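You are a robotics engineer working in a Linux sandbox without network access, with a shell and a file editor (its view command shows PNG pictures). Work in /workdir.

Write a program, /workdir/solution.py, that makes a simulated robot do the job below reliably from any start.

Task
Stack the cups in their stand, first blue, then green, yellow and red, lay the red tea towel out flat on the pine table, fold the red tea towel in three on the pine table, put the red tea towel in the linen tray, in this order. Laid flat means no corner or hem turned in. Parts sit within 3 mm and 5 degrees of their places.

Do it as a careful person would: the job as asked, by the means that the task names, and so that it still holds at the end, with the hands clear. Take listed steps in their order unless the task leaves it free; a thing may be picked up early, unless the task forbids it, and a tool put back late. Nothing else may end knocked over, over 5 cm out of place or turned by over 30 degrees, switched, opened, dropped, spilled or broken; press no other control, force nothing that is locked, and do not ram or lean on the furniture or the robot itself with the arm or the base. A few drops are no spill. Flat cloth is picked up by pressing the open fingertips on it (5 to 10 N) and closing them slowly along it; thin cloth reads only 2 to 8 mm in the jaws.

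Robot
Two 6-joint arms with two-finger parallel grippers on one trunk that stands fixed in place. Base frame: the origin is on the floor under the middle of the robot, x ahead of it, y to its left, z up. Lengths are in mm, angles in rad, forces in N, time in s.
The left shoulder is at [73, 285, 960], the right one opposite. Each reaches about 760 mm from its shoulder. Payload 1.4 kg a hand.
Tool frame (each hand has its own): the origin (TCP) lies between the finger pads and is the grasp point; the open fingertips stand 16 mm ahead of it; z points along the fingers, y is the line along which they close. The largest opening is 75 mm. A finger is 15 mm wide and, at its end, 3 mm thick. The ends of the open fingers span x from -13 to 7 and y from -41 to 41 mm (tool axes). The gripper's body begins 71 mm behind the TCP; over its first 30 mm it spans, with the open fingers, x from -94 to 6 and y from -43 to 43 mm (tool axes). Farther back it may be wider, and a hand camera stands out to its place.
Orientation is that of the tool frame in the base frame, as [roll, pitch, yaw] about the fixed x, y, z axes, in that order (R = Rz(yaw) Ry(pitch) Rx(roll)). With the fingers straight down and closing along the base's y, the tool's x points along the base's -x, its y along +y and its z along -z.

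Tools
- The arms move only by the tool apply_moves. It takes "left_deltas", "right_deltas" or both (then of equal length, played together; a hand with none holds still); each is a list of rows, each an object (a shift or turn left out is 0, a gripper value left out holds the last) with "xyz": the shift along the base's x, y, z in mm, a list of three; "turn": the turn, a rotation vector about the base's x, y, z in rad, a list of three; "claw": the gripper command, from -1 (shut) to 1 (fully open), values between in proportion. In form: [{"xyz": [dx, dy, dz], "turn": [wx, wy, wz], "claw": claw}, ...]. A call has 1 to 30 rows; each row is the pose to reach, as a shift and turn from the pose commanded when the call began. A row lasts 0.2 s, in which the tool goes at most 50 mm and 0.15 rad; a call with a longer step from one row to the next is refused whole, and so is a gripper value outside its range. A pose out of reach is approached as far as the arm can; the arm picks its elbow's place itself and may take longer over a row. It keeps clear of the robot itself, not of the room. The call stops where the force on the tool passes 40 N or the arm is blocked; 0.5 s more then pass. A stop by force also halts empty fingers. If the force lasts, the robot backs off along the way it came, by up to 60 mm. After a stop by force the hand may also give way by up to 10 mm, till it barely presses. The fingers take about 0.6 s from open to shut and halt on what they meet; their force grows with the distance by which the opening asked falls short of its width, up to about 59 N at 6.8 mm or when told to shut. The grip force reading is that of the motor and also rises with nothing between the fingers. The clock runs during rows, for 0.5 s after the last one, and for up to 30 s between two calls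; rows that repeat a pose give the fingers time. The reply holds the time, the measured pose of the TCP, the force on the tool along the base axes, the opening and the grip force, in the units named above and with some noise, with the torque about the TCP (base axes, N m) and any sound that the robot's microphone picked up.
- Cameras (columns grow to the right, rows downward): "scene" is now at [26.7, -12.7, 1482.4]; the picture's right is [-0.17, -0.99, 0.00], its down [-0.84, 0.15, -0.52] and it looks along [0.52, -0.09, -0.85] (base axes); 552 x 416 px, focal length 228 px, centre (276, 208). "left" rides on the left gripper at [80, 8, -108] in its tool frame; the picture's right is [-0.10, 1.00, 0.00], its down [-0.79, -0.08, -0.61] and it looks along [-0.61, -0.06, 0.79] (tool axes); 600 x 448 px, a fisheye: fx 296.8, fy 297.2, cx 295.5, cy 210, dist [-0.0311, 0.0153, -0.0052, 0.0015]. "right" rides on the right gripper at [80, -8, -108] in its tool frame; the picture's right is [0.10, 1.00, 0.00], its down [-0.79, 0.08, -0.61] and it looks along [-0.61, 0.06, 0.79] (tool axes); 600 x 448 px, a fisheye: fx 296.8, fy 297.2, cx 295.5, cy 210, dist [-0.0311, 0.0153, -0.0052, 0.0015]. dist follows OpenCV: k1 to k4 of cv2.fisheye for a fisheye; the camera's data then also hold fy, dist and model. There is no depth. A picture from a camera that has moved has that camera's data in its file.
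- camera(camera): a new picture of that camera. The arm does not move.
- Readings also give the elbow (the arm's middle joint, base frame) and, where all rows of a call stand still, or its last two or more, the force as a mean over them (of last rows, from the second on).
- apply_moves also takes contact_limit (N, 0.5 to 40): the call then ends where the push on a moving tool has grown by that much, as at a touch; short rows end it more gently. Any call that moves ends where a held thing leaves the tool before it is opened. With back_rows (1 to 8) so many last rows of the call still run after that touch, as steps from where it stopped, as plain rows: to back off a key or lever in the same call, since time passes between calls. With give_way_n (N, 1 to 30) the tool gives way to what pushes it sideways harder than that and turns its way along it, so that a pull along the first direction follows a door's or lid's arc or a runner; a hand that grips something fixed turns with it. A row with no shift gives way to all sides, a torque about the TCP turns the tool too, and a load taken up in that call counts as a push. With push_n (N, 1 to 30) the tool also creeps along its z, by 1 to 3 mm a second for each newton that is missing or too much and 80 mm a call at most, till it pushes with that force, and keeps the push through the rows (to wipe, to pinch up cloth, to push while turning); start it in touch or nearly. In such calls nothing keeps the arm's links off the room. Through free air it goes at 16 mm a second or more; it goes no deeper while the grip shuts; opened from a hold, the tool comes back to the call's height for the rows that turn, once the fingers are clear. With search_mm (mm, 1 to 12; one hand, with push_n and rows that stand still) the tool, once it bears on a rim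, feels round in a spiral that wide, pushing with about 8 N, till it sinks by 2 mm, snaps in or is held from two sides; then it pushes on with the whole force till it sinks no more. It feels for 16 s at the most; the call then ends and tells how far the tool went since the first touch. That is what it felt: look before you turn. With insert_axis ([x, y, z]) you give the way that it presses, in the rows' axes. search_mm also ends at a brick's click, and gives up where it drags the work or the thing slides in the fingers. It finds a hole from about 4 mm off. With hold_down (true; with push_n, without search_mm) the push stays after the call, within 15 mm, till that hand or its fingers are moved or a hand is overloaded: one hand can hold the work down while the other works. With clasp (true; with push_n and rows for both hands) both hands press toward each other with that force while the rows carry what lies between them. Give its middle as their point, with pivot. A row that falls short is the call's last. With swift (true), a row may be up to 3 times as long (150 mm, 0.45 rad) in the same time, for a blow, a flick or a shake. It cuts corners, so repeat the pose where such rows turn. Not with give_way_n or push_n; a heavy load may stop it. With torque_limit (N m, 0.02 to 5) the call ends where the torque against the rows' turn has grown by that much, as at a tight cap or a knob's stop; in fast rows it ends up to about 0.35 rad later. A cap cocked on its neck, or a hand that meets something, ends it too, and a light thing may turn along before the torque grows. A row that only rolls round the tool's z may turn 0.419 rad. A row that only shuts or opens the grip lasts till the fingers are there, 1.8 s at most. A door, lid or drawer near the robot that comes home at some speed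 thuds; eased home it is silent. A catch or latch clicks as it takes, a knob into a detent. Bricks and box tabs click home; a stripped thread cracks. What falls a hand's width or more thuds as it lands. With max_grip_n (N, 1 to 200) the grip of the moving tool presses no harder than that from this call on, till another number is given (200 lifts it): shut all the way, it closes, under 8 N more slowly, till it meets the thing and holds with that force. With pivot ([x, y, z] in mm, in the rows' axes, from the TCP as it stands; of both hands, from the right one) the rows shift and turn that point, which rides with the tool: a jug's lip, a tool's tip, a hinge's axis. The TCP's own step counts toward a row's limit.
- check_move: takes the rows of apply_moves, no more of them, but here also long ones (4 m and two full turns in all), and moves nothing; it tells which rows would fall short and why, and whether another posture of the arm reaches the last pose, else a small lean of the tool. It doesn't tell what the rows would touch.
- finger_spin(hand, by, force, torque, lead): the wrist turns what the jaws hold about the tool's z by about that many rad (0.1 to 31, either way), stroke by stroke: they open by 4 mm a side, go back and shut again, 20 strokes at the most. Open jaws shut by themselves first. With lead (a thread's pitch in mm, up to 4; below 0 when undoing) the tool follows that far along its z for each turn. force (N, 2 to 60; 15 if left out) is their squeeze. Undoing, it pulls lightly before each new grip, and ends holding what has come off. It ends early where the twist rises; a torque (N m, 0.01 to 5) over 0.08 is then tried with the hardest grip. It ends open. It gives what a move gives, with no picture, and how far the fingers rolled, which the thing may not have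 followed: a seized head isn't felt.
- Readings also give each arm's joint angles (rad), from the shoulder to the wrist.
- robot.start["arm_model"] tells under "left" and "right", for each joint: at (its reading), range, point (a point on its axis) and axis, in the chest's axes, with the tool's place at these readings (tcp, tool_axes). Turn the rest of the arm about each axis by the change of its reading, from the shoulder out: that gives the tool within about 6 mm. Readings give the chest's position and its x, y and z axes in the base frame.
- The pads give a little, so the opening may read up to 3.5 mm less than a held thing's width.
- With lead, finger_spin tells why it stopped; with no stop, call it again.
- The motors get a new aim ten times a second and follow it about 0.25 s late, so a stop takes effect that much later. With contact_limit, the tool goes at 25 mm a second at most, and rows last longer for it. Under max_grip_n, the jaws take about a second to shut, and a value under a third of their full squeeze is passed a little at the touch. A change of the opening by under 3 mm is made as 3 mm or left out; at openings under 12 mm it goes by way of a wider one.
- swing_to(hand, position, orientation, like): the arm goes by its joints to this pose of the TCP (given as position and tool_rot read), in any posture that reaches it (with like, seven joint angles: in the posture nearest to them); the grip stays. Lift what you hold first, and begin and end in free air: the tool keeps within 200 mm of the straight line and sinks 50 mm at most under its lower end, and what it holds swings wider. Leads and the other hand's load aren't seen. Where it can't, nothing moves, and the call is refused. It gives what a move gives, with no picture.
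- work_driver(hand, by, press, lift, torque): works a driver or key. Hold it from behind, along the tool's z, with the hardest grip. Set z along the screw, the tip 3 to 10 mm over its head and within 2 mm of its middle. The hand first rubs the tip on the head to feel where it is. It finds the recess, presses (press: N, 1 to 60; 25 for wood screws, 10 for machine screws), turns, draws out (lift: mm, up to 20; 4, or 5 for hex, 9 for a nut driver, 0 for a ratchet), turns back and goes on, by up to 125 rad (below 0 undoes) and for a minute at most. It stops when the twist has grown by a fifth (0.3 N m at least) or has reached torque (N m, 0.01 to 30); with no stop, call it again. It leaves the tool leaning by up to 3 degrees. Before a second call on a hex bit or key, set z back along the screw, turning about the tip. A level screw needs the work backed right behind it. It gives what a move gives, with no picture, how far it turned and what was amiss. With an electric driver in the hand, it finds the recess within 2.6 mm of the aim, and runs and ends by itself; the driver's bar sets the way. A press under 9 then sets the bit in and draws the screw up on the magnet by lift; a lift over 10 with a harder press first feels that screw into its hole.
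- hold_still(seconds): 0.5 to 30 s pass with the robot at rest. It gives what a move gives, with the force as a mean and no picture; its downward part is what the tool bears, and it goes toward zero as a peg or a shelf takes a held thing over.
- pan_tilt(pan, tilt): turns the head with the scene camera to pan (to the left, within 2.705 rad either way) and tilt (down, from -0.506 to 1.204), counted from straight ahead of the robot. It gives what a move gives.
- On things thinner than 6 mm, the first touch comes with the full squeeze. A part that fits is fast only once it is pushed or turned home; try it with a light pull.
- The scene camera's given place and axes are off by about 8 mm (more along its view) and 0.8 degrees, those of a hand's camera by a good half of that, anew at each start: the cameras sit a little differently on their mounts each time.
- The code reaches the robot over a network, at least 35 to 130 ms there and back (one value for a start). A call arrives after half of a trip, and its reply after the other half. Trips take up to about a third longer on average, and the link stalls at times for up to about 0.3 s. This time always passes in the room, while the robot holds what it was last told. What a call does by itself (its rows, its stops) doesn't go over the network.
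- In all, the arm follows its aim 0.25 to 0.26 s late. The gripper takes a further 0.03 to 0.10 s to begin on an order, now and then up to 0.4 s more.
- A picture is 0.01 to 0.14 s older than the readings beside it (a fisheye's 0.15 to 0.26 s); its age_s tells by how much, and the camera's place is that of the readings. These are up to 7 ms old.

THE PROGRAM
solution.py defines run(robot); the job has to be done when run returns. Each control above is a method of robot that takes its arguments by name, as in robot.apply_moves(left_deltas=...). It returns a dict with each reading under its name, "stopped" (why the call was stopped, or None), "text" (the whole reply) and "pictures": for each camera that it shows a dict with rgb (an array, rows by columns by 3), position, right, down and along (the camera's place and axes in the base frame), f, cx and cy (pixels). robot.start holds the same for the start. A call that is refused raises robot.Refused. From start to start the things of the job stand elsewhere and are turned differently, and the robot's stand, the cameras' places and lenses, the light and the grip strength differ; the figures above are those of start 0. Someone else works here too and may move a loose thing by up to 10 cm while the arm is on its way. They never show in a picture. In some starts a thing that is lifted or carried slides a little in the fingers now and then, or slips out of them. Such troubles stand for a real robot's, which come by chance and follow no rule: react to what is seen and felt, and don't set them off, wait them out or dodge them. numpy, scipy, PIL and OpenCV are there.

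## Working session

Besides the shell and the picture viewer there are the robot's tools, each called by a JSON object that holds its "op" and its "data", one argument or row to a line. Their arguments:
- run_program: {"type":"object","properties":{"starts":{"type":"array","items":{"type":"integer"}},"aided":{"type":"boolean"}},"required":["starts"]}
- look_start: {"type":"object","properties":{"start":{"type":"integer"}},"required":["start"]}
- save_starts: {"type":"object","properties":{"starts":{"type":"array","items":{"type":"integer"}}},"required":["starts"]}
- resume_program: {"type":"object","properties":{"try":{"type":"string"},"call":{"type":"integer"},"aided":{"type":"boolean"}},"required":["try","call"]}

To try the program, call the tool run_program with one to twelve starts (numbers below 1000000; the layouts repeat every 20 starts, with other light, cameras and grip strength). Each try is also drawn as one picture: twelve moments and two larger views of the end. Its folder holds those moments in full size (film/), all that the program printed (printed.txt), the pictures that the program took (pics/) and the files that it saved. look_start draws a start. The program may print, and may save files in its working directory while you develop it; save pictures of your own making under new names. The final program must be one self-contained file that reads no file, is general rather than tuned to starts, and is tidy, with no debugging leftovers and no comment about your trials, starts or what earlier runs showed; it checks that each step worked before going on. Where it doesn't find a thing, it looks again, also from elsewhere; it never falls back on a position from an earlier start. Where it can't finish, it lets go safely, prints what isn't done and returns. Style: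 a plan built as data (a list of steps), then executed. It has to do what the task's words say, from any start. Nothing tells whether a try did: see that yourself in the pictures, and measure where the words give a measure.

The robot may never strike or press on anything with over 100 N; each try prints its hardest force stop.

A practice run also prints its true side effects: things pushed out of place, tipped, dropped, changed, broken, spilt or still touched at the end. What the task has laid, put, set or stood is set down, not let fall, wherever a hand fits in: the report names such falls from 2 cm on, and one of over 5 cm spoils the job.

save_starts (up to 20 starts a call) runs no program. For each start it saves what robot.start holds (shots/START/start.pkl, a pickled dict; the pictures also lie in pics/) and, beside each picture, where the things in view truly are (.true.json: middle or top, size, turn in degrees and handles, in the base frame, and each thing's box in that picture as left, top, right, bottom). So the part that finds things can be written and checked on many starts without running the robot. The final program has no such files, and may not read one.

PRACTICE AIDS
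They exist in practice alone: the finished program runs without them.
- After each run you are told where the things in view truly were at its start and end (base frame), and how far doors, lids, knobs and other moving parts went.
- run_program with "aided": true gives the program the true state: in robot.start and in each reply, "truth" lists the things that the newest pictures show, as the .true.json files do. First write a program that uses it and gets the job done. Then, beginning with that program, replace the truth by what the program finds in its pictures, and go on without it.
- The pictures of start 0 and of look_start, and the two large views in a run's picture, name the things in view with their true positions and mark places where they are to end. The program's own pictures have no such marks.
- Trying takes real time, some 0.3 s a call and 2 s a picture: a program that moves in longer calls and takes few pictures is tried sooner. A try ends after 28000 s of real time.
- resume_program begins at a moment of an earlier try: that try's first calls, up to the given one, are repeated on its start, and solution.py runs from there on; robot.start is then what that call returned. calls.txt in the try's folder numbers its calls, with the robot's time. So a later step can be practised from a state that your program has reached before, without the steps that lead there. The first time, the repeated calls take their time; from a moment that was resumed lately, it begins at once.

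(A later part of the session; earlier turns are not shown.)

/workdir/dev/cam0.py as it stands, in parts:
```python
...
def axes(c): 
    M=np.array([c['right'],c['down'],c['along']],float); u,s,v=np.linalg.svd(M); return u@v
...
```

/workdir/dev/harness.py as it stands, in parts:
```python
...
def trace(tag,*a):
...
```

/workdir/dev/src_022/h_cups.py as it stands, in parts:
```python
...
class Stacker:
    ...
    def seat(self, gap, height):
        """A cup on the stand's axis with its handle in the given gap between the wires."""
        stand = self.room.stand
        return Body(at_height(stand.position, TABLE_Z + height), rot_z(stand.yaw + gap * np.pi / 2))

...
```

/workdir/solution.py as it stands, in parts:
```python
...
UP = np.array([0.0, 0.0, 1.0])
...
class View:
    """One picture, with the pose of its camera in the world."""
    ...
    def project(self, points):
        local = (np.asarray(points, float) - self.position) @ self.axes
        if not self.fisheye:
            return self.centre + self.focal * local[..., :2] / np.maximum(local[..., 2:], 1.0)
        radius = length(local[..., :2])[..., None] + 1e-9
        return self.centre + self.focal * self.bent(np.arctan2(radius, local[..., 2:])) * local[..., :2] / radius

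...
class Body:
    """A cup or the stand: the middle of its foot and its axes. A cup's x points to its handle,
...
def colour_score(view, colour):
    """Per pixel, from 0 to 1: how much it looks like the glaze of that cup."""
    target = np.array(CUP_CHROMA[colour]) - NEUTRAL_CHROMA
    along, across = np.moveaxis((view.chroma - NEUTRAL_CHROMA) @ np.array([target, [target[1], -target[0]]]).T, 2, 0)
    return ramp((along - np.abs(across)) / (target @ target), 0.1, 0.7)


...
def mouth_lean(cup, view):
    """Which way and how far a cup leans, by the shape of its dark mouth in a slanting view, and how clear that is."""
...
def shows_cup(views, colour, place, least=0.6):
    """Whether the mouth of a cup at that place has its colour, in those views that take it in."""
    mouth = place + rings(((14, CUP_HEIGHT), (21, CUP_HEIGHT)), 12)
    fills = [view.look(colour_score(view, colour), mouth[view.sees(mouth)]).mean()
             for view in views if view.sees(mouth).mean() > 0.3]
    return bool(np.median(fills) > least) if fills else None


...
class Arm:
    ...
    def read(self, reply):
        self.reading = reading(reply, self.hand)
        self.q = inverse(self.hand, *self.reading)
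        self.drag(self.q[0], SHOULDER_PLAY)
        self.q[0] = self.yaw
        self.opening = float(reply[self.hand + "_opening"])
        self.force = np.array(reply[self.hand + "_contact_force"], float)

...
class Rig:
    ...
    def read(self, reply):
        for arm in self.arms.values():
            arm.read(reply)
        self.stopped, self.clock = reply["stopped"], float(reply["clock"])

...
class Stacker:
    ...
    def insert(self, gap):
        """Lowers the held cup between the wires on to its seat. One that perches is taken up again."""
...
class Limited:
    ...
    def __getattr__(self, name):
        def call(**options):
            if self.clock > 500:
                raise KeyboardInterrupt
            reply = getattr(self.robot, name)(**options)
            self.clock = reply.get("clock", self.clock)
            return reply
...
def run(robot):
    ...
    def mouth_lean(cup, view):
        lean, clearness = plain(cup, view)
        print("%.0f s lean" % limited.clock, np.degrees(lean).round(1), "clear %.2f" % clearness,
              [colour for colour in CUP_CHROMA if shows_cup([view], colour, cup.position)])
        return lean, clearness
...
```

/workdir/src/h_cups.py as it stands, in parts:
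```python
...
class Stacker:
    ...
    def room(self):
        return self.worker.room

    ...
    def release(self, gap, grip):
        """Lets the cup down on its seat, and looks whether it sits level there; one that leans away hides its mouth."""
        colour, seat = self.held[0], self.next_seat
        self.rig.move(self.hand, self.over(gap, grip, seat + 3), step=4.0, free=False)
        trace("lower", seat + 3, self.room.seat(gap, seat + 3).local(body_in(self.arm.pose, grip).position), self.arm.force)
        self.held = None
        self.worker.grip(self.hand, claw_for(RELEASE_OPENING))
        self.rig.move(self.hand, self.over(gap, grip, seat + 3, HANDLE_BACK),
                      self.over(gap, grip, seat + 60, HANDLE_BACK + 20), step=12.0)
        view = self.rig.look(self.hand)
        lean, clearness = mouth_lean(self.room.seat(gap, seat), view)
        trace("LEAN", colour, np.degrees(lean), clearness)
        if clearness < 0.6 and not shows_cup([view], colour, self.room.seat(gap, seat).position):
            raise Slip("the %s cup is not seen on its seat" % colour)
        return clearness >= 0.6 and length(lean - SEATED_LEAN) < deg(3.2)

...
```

```bash
cd /workdir && ls runs/053_start246/pics | sed -n 1,400p | grep -E "^2[012]" | tr '\n' ' '; echo; cat runs/053_start246/printed.txt | head -40; grep -n "class View" -A45 dev/clean_054.py | head -90; grep -n "def mouth_lean" -A28 dev/clean_054.py; grep -n "def attempt\|def execute" -A32 dev/clean_054.py
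```

```text
206_right.json 206_right.png 209_left.json 209_left.png 214_left.json 214_left.png 222_right.json 222_right.png 228_left.json 228_left.png 229_right.json 229_right.png 
Trying again: the red cup is not seen on its seat
The job is done.
175:class View:
176-    """One picture, with the pose of its camera in the world."""
177-
178-    def __init__(self, name, picture, arm=None):
179-        self.name, self.picture = name, picture
180-        if arm:
181-            self.q, self.opening, self.tool, self.read_tool = arm.q, arm.opening, arm.pose, arm.reading
182-        self.fisheye = picture.get("model") == "fisheye"
183-        self.focal = np.array([picture["f"], picture.get("fy", picture["f"])], float)
184-        self.centre = np.array([picture["cx"], picture["cy"]], float)
185-        u, _, vt = np.linalg.svd(np.array([picture[k] for k in ("right", "down", "along")], float).T)
186-        self.given = np.array(picture["position"], float), u @ vt
187-        self.position, self.axes = self.given
188-        self.rgb = np.asarray(picture["rgb"])
189-        logs = np.log(blur(self.rgb.astype(np.float32), 0.6) + 8)
190-        self.light = logs.mean(2)
191-        self.chroma = np.dstack([logs[..., 0] - logs[..., 1], logs[..., 1] - logs[..., 2]])
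192-        self.derived = {}
193-        self.clear = self.lens()
194-
195-    def lens(self):
196-        """1 where the lens shows anything."""
197-        rim = 1.045 * self.focal[0] if self.fisheye else np.inf
198-        return (length(self.pixel_grid() - self.centre) < rim).astype(np.float32)
199-
200-    def pixel_grid(self):
201-        return np.dstack(np.meshgrid(*map(np.arange, self.light.shape[::-1]))).astype(np.float32)
202-
203-    def bent(self, angle):
204-        square, k = angle * angle, self.picture["dist"]
205-        return angle * (1 + square * (k[0] + square * (k[1] + square * (k[2] + square * k[3]))))
206-
207-    def project(self, points):
208-        local = (np.asarray(points, float) - self.position) @ self.axes
209-        if not self.fisheye:
210-            return self.centre + self.focal * local[..., :2] / np.maximum(local[..., 2:], 1.0)
211-        radius = length(local[..., :2])[..., None] + 1e-9
212-        return self.centre + self.focal * self.bent(np.arctan2(radius, local[..., 2:])) * local[..., :2] / radius
213-
214-    def own_rays(self, pixels):
215-        """Unit rays through pixels, in the camera's axes."""
216-        flat = (np.asarray(pixels, float) - self.centre) / self.focal
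217-        depth = np.ones(flat.shape[:-1] + (1,))
218-        if self.fisheye:
219-            radius = length(flat)[..., None] + 1e-9
220-            angle = radius.copy()
844:def mouth_lean(cup, view):
845-    """Which way and how far a cup leans, by the shape of its dark mouth in a slanting view, and how clear that is."""
846-    shifts, found = box(np.arange(-9, 9.1, 1.0), np.arange(-22, 22.1, 0.5), [0])[:, None, :2], []
847-    for lean in box(deg(np.arange(-12, 24.1, 1.5)), deg(np.arange(-9, 9.1, 3.0)), [0]):
848-        top = Body(cup.world(CUP_HEIGHT * UP), cup.axes @ rot(np.cross(UP, lean)))
849-        _, pixels, normals = outline(view, top.world(CUP_MOUTH - CUP_HEIGHT * UP), 32)
850-        step = sample(view.light, pixels + shifts + normals) - sample(view.light, pixels + shifts - normals)
851-        found.append((np.tanh(step / 0.25).mean(1).max(), lean))
852-    clearness, lean = max(found, key=lambda entry: entry[0])
853-    return lean, clearness
854-
855-
856-def hollowness(cup, view):
857-    """How much darker than its rim the top of a standing cup is."""
858-    top = 0.0 if cup.toppled else CUP_HEIGHT
859-    rim, inside = (view.look(view.light, cup.world(rings(((radius, top),), 32))) for radius in (25.5, 19.0))
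860-    return np.median(rim - inside)
861-
862-
863-def cup_in_stance(stance, spot, colour, views):
864-    """How well the hands' views show a cup in that stance near a spot, the nearest views counting most."""
865-    rough = Body(at_height(spot, TABLE_Z + CUP_RADIUS) - stance @ CUP_MIDDLE, stance)
866-    views = [view for view in views if view.fisheye and view.sees(rough.world(CUP_BODY)).mean() > 0.8]
867-    fits = [fit_cup(rough, colour, view, 14.0, 0.08) for view in views]
868-    weights = np.array([(300 / length(view.position - rough.position)) ** 4 for view in views])
869-    matches = np.array([fit.match for fit in fits])
870-    match = weights @ matches / (weights.sum() + 0.05)
871-    if match > 0.6 and abs(stance[2, 2]) > 0.9:
872-        match *= (np.average([hollowness(*pair) for pair in zip(fits, views)], 0, weights) > 0.33) == (stance[2, 2] > 0)
2896:def attempt(name, action):
2897-    """Does an action; returns what went wrong, or None."""
2898-    try:
2899-        action()
2900-    except Exception as trouble:
2901-        print("Could not %s: %s" % (name, trouble))
2902-        return trouble
2903-    return None
2904-
2905-
2906:def execute(plan, setbacks=4):
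2907-    """Does the steps in their order; returns the names of those that are left undone."""
2908-    names, index = [step.name for step in plan], 0
2909-    while index < len(plan):
2910-        step = plan[index]
2911-        trouble = attempt(step.name, step.action)
2912-        if trouble is None:
2913-            index += 1
2914-            continue
2915-        stuck = step.clear and attempt("clear the hands", step.clear)
2916-        if stuck or not (isinstance(trouble, Slip) and step.redo and setbacks):
2917-            break
2918-        index, setbacks = names.index(step.redo), setbacks - 1
2919-    return names[index:]
2920-
2921-
2922-def run(robot):
2923-    undone = execute(make_plan(Worker(robot)))
2924-    print("Not done: " + "; ".join(undone) if undone else "The job is done.")
```

View /workdir/runs/053_start246/pics/222_right.png

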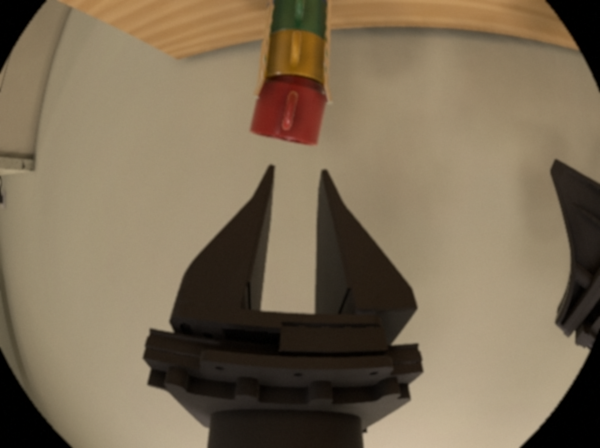

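```bash
cd /workdir && tail -n +2925 solution.py > dev/limited_tail.py && python3 - <<'E'
p='src/h_cups.py'
s=open(p).read()
old='not shows_cup([view], colour, self.room.seat(gap, seat).position):'
new='not shows_cup([view], colour, self.room.seat(gap, seat).position - 20 * UP):'
assert s.count(old)==1
open(p,'w').write(s.replace(old,new))
E
python3 dev/strip.py dev/clean_055.py && diff dev/clean_054.py dev/clean_055.py; sed -i 's/shows_cup(\[view\], colour, cup.position)/shows_cup([view], colour, cup.position - 20 * UP)/; s/self.clock > 500/self.clock > 480/' dev/limited_tail.py && cat dev/clean_055.py dev/limited_tail.py > solution.py && python3 -m py_compile solution.py && tail -32 solution.py && sed -n 1,4p runs/053_start246/calls.txt
```

```text
2925 lines
1941c1941
<         if clearness < 0.6 and not shows_cup([view], colour, self.room.seat(gap, seat).position):
---
>         if clearness < 0.6 and not shows_cup([view], colour, self.room.seat(gap, seat).position - 20 * UP):
    undone = execute(make_plan(Worker(robot)))
    print("Not done: " + "; ".join(undone) if undone else "The job is done.")


class Limited:
    def __init__(self, robot):
        self.robot, self.start, self.Refused, self.clock = robot, robot.start, robot.Refused, 0

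    def __getattr__(self, name):
        def call(**options):
            if self.clock > 480:
                raise KeyboardInterrupt
            reply = getattr(self.robot, name)(**options)
            self.clock = reply.get("clock", self.clock)
            return reply
        return call


def run(robot):
    global mouth_lean
    limited, plain = Limited(robot), mouth_lean

    def mouth_lean(cup, view):
        lean, clearness = plain(cup, view)
        print("%.0f s lean" % limited.clock, np.degrees(lean).round(1), "clear %.2f" % clearness,
              [colour for colour in CUP_CHROMA if shows_cup([view], colour, cup.position - 20 * UP)])
        return lean, clearness
    try:
        print("undone", execute(make_plan(Worker(limited))[:5]))
    except KeyboardInterrupt:
        print("time limit")
    robot.camera(camera="scene")
1 1.1 s pan_tilt
2 3.8 s apply_moves
3 3.9 s camera
4 4.0 s camera
```

{"op": "resume_program", "data": {
  "try": "053_start246",
  "call": 0
}}

```text
refused: call: 1 to 735 in that try
```

{"op": "resume_program", "data": {
  "try": "053_start246",
  "call": 1
}}

```text
start 246: the program ran to its end; ended at 397 s after 192 calls; force stops 0; side effects: none; picture: runs/054_start246/film.png
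truly, at the start (base frame, mm): wire cup stand middle [649.0, -268.0, 815.0], turned 66.0 degrees; stacking cup middle [502.0, -448.0, 769.0], turned -170.0 degrees; stacking cup middle [476.0, -196.0, 763.0], turned -94.0 degrees; stacking cup middle [365.0, -250.0, 763.0], turned 12.0 degrees; stacking cup middle [327.0, -461.0, 771.0], turned -47.0 degrees; red tea towel middle [455.0, 44.0, 759.0], its own corners [[442.0, 134.0, 741.0], [408.0, -15.0, 741.0], [466.0, -57.0, 771.0], [538.0, 122.0, 741.0]], 23% lying open; pine table top [514.0, -20.0, 740.0], turned -90.0 degrees; linen tray top [480.0, 345.0, 746.0], turned -90.0 degrees; draining board middle [394.0, -392.0, 744.0], turned -84.0 degrees; linen tray middle [480.0, 345.0, 757.0], turned -90.0 degrees
truly, at the end (base frame, mm): wire cup stand middle [649.0, -268.0, 815.0], turned 66.0 degrees; stacking cup middle [640.0, -264.0, 769.0], turned 156.0 degrees; stacking cup middle [641.0, -264.0, 808.0], turned 157.0 degrees; stacking cup middle [642.0, -265.0, 847.0], turned 157.0 degrees; stacking cup middle [642.0, -264.0, 886.0], turned 156.0 degrees; red tea towel middle [455.0, 44.0, 759.0], its own corners [[442.0, 134.0, 741.0], [408.0, -15.0, 741.0], [466.0, -57.0, 771.0], [538.0, 122.0, 741.0]], 23% lying open; pine table top [514.0, -20.0, 740.0], turned -90.0 degrees; draining board middle [394.0, -392.0, 744.0], turned -84.0 degrees
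truly, parts that move: door lever turns from 0 (shut) to 40 (open) degrees: -0 at the start, -0 to -0 on the way, -0 at the end
157 s lean [-3.  0.  0.] clear 0.95 ['blue']
232 s lean [-3.  0.  0.] clear 0.97 []
309 s lean [-3.  0.  0.] clear 0.93 ['yellow']
395 s lean [-3.  0.  0.] clear 0.97 ['red']
undone []
```

```bash
cd /workdir && cp dev/clean_055.py solution.py && cmp dev/clean_055.py solution.py && cat runs/053_start246/pics/222_right.json | head -60; grep -n "^def colour_score" -B1 -A14 solution.py; grep -n "^CUP_HEIGHT\|CUP_HEIGHT,\|CUP_PITCH =\|CUP_PITCH," solution.py | head -3; ls runs/054_start246/pics | tail -5
```

```text
{"position": [442.0, -175.0, 960.5], "right": [0.382, 0.9242, -0.0022], "down": [-0.0724, 0.0323, 0.9969], "along": [0.9214, -0.3807, 0.0792], "f": 296.8, "cx": 295.5, "cy": 210.0, "fy": 297.2, "dist": [-0.0311, 0.0153, -0.0052, 0.0015], "model": "fisheye", "age_s": 0.224}656-@derived
657:def colour_score(view, colour):
658-    """Per pixel, from 0 to 1: how much it looks like the glaze of that cup."""
659-    target = np.array(CUP_CHROMA[colour]) - NEUTRAL_CHROMA
660-    along, across = np.moveaxis((view.chroma - NEUTRAL_CHROMA) @ np.array([target, [target[1], -target[0]]]).T, 2, 0)
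661-    return ramp((along - np.abs(across)) / (target @ target), 0.1, 0.7)
662-
663-
664-def redness(view):
665-    return view.chroma[..., 0] - view.chroma[..., 1]
666-
667-
668-@derived
669-def greyness(view):
670-    """Per pixel, 1 on grey things and 0 on the pine top or anything more colourful."""
671-    grid = Slab(np.array([500.0, 0.0]), 0.0, np.array([200.0, 450.0]), TABLE_Z).grid(12.0)
567:CUP_RADIUS, CUP_HEIGHT, CUP_PITCH, HANDLE_TUBE, HANDLE_BLUR = 27.0, 46.0, 39.0, 2.7, 1.2
212_left.png
221_right.json
221_right.png
223_scene.json
223_scene.png
```

View /workdir/runs/054_start246/film.png

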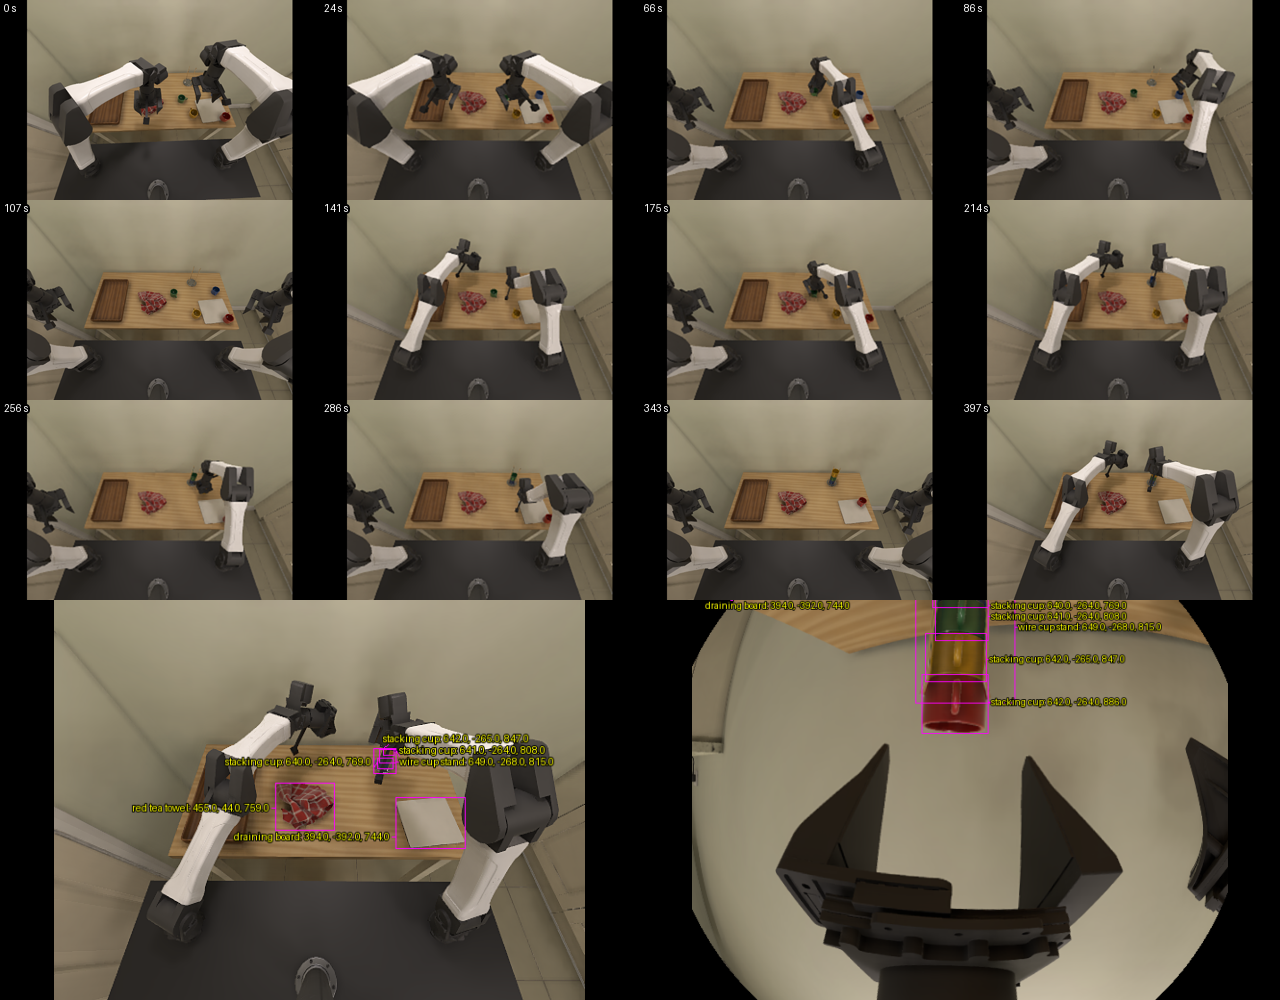

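```bash
cd /workdir && cat > dev/perchcheck.py <<'E'
import json, glob, sys, numpy as np
from PIL import Image
sys.path.insert(0, '.')
import solution as S
def load(p):
    d = json.load(open(p + '.json')); d['rgb'] = np.array(Image.open(p + '.png').convert('RGB'))
    return S.View('right', d)
seated, perched = load('runs/054_start246/pics/221_right'), load('runs/053_start246/pics/222_right')
print('cameras', seated.position, perched.position)
true = np.array([642., -264., 886. - 23])
def mouth_pixel(v, place): return v.project(place + S.CUP_HEIGHT * S.UP)
print('mouth pixel by the given pose', mouth_pixel(seated, true).round(), mouth_pixel(perched, true).round())
for name, v in (('seated', seated), ('perched', perched)):
    score = S.colour_score(v, 'red') > 0.6
    rows, cols = np.nonzero(score[:200, 230:360]); print(name, 'red rows', rows.min(), rows.max(), 'cols', cols.min() + 230, cols.max() + 230)
score = S.colour_score(seated, 'red') > 0.6
rows, cols = np.nonzero(score[:200, 230:360]); target = np.array([cols.mean() + 230, rows.mean()])
best = min(((np.linalg.norm(seated.project(true + a * seated.axes[:, 0] + b * S.UP + 25 * S.UP) - target), a, b) for a in range(-30, 31) for b in range(-30, 31)))
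place = true + best[1] * seated.axes[:, 0] + best[2] * S.UP
print('shift', best)
for name, v in (('seated', seated), ('perched', perched)):
    lean, clear = S.mouth_lean(S.Body(place, np.eye(3)), v)
    print(name, np.degrees(lean), round(float(clear), 2))
    for dz in (-6, -3, 0, 3, 6):
        print('  dz', dz, 'mouth', S.shows_cup([v], 'red', place + dz * S.UP), 'wall', S.shows_cup([v], 'red', place + (dz - 20) * S.UP))
E
python3 dev/perchcheck.py; python3 -m pyflakes solution.py 2>&1 | head; grep -c "trace(" solution.py; grep -n "open(\|imwrite\|pickle\|truth\|Limited" solution.py; awk 'length>130' solution.py | wc -l; tail -45 solution.py | head -16
```

```text
cameras [ 445.6 -174.8  957. ] [ 442.  -175.   960.5]
mouth pixel by the given pose [287. 116.] [288. 118.]
seated red rows 74 137 cols 260 327
perched red rows 77 143 cols 252 324
shift (np.float64(0.1475432567149063), 5, 14)
seated [-1.5 -3.   0. ] 0.93
  dz -6 mouth True wall True
  dz -3 mouth True wall True
  dz 0 mouth True wall True
  dz 3 mouth False wall True
  dz 6 mouth False wall True
perched [-4.5 -9.   0. ] 0.47
  dz -6 mouth True wall True
  dz -3 mouth True wall True
  dz 0 mouth True wall True
  dz 3 mouth False wall True
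  dz 6 mouth False wall True
python3.13: No module named pyflakes
0
8
    action: Callable
    clear: Callable = None
    redo: str = None


def make_plan(worker):
    launderer = Launderer(worker)
    stacker = Stacker(worker, launderer.shift_aside)
    spread = "lay the towel out flat"
    return [Step("find the things on the table", worker.calibrate),
            *[Step("stack the %s cup" % colour, partial(stacker.stack, colour), stacker.clear) for colour in CUP_CHROMA],
            Step(spread, launderer.spread, launderer.put_down, spread),
            Step("fold the towel in three", launderer.fold, launderer.put_down, spread),
            Step("put the towel in the tray", launderer.put_away, launderer.put_down, spread)]
```

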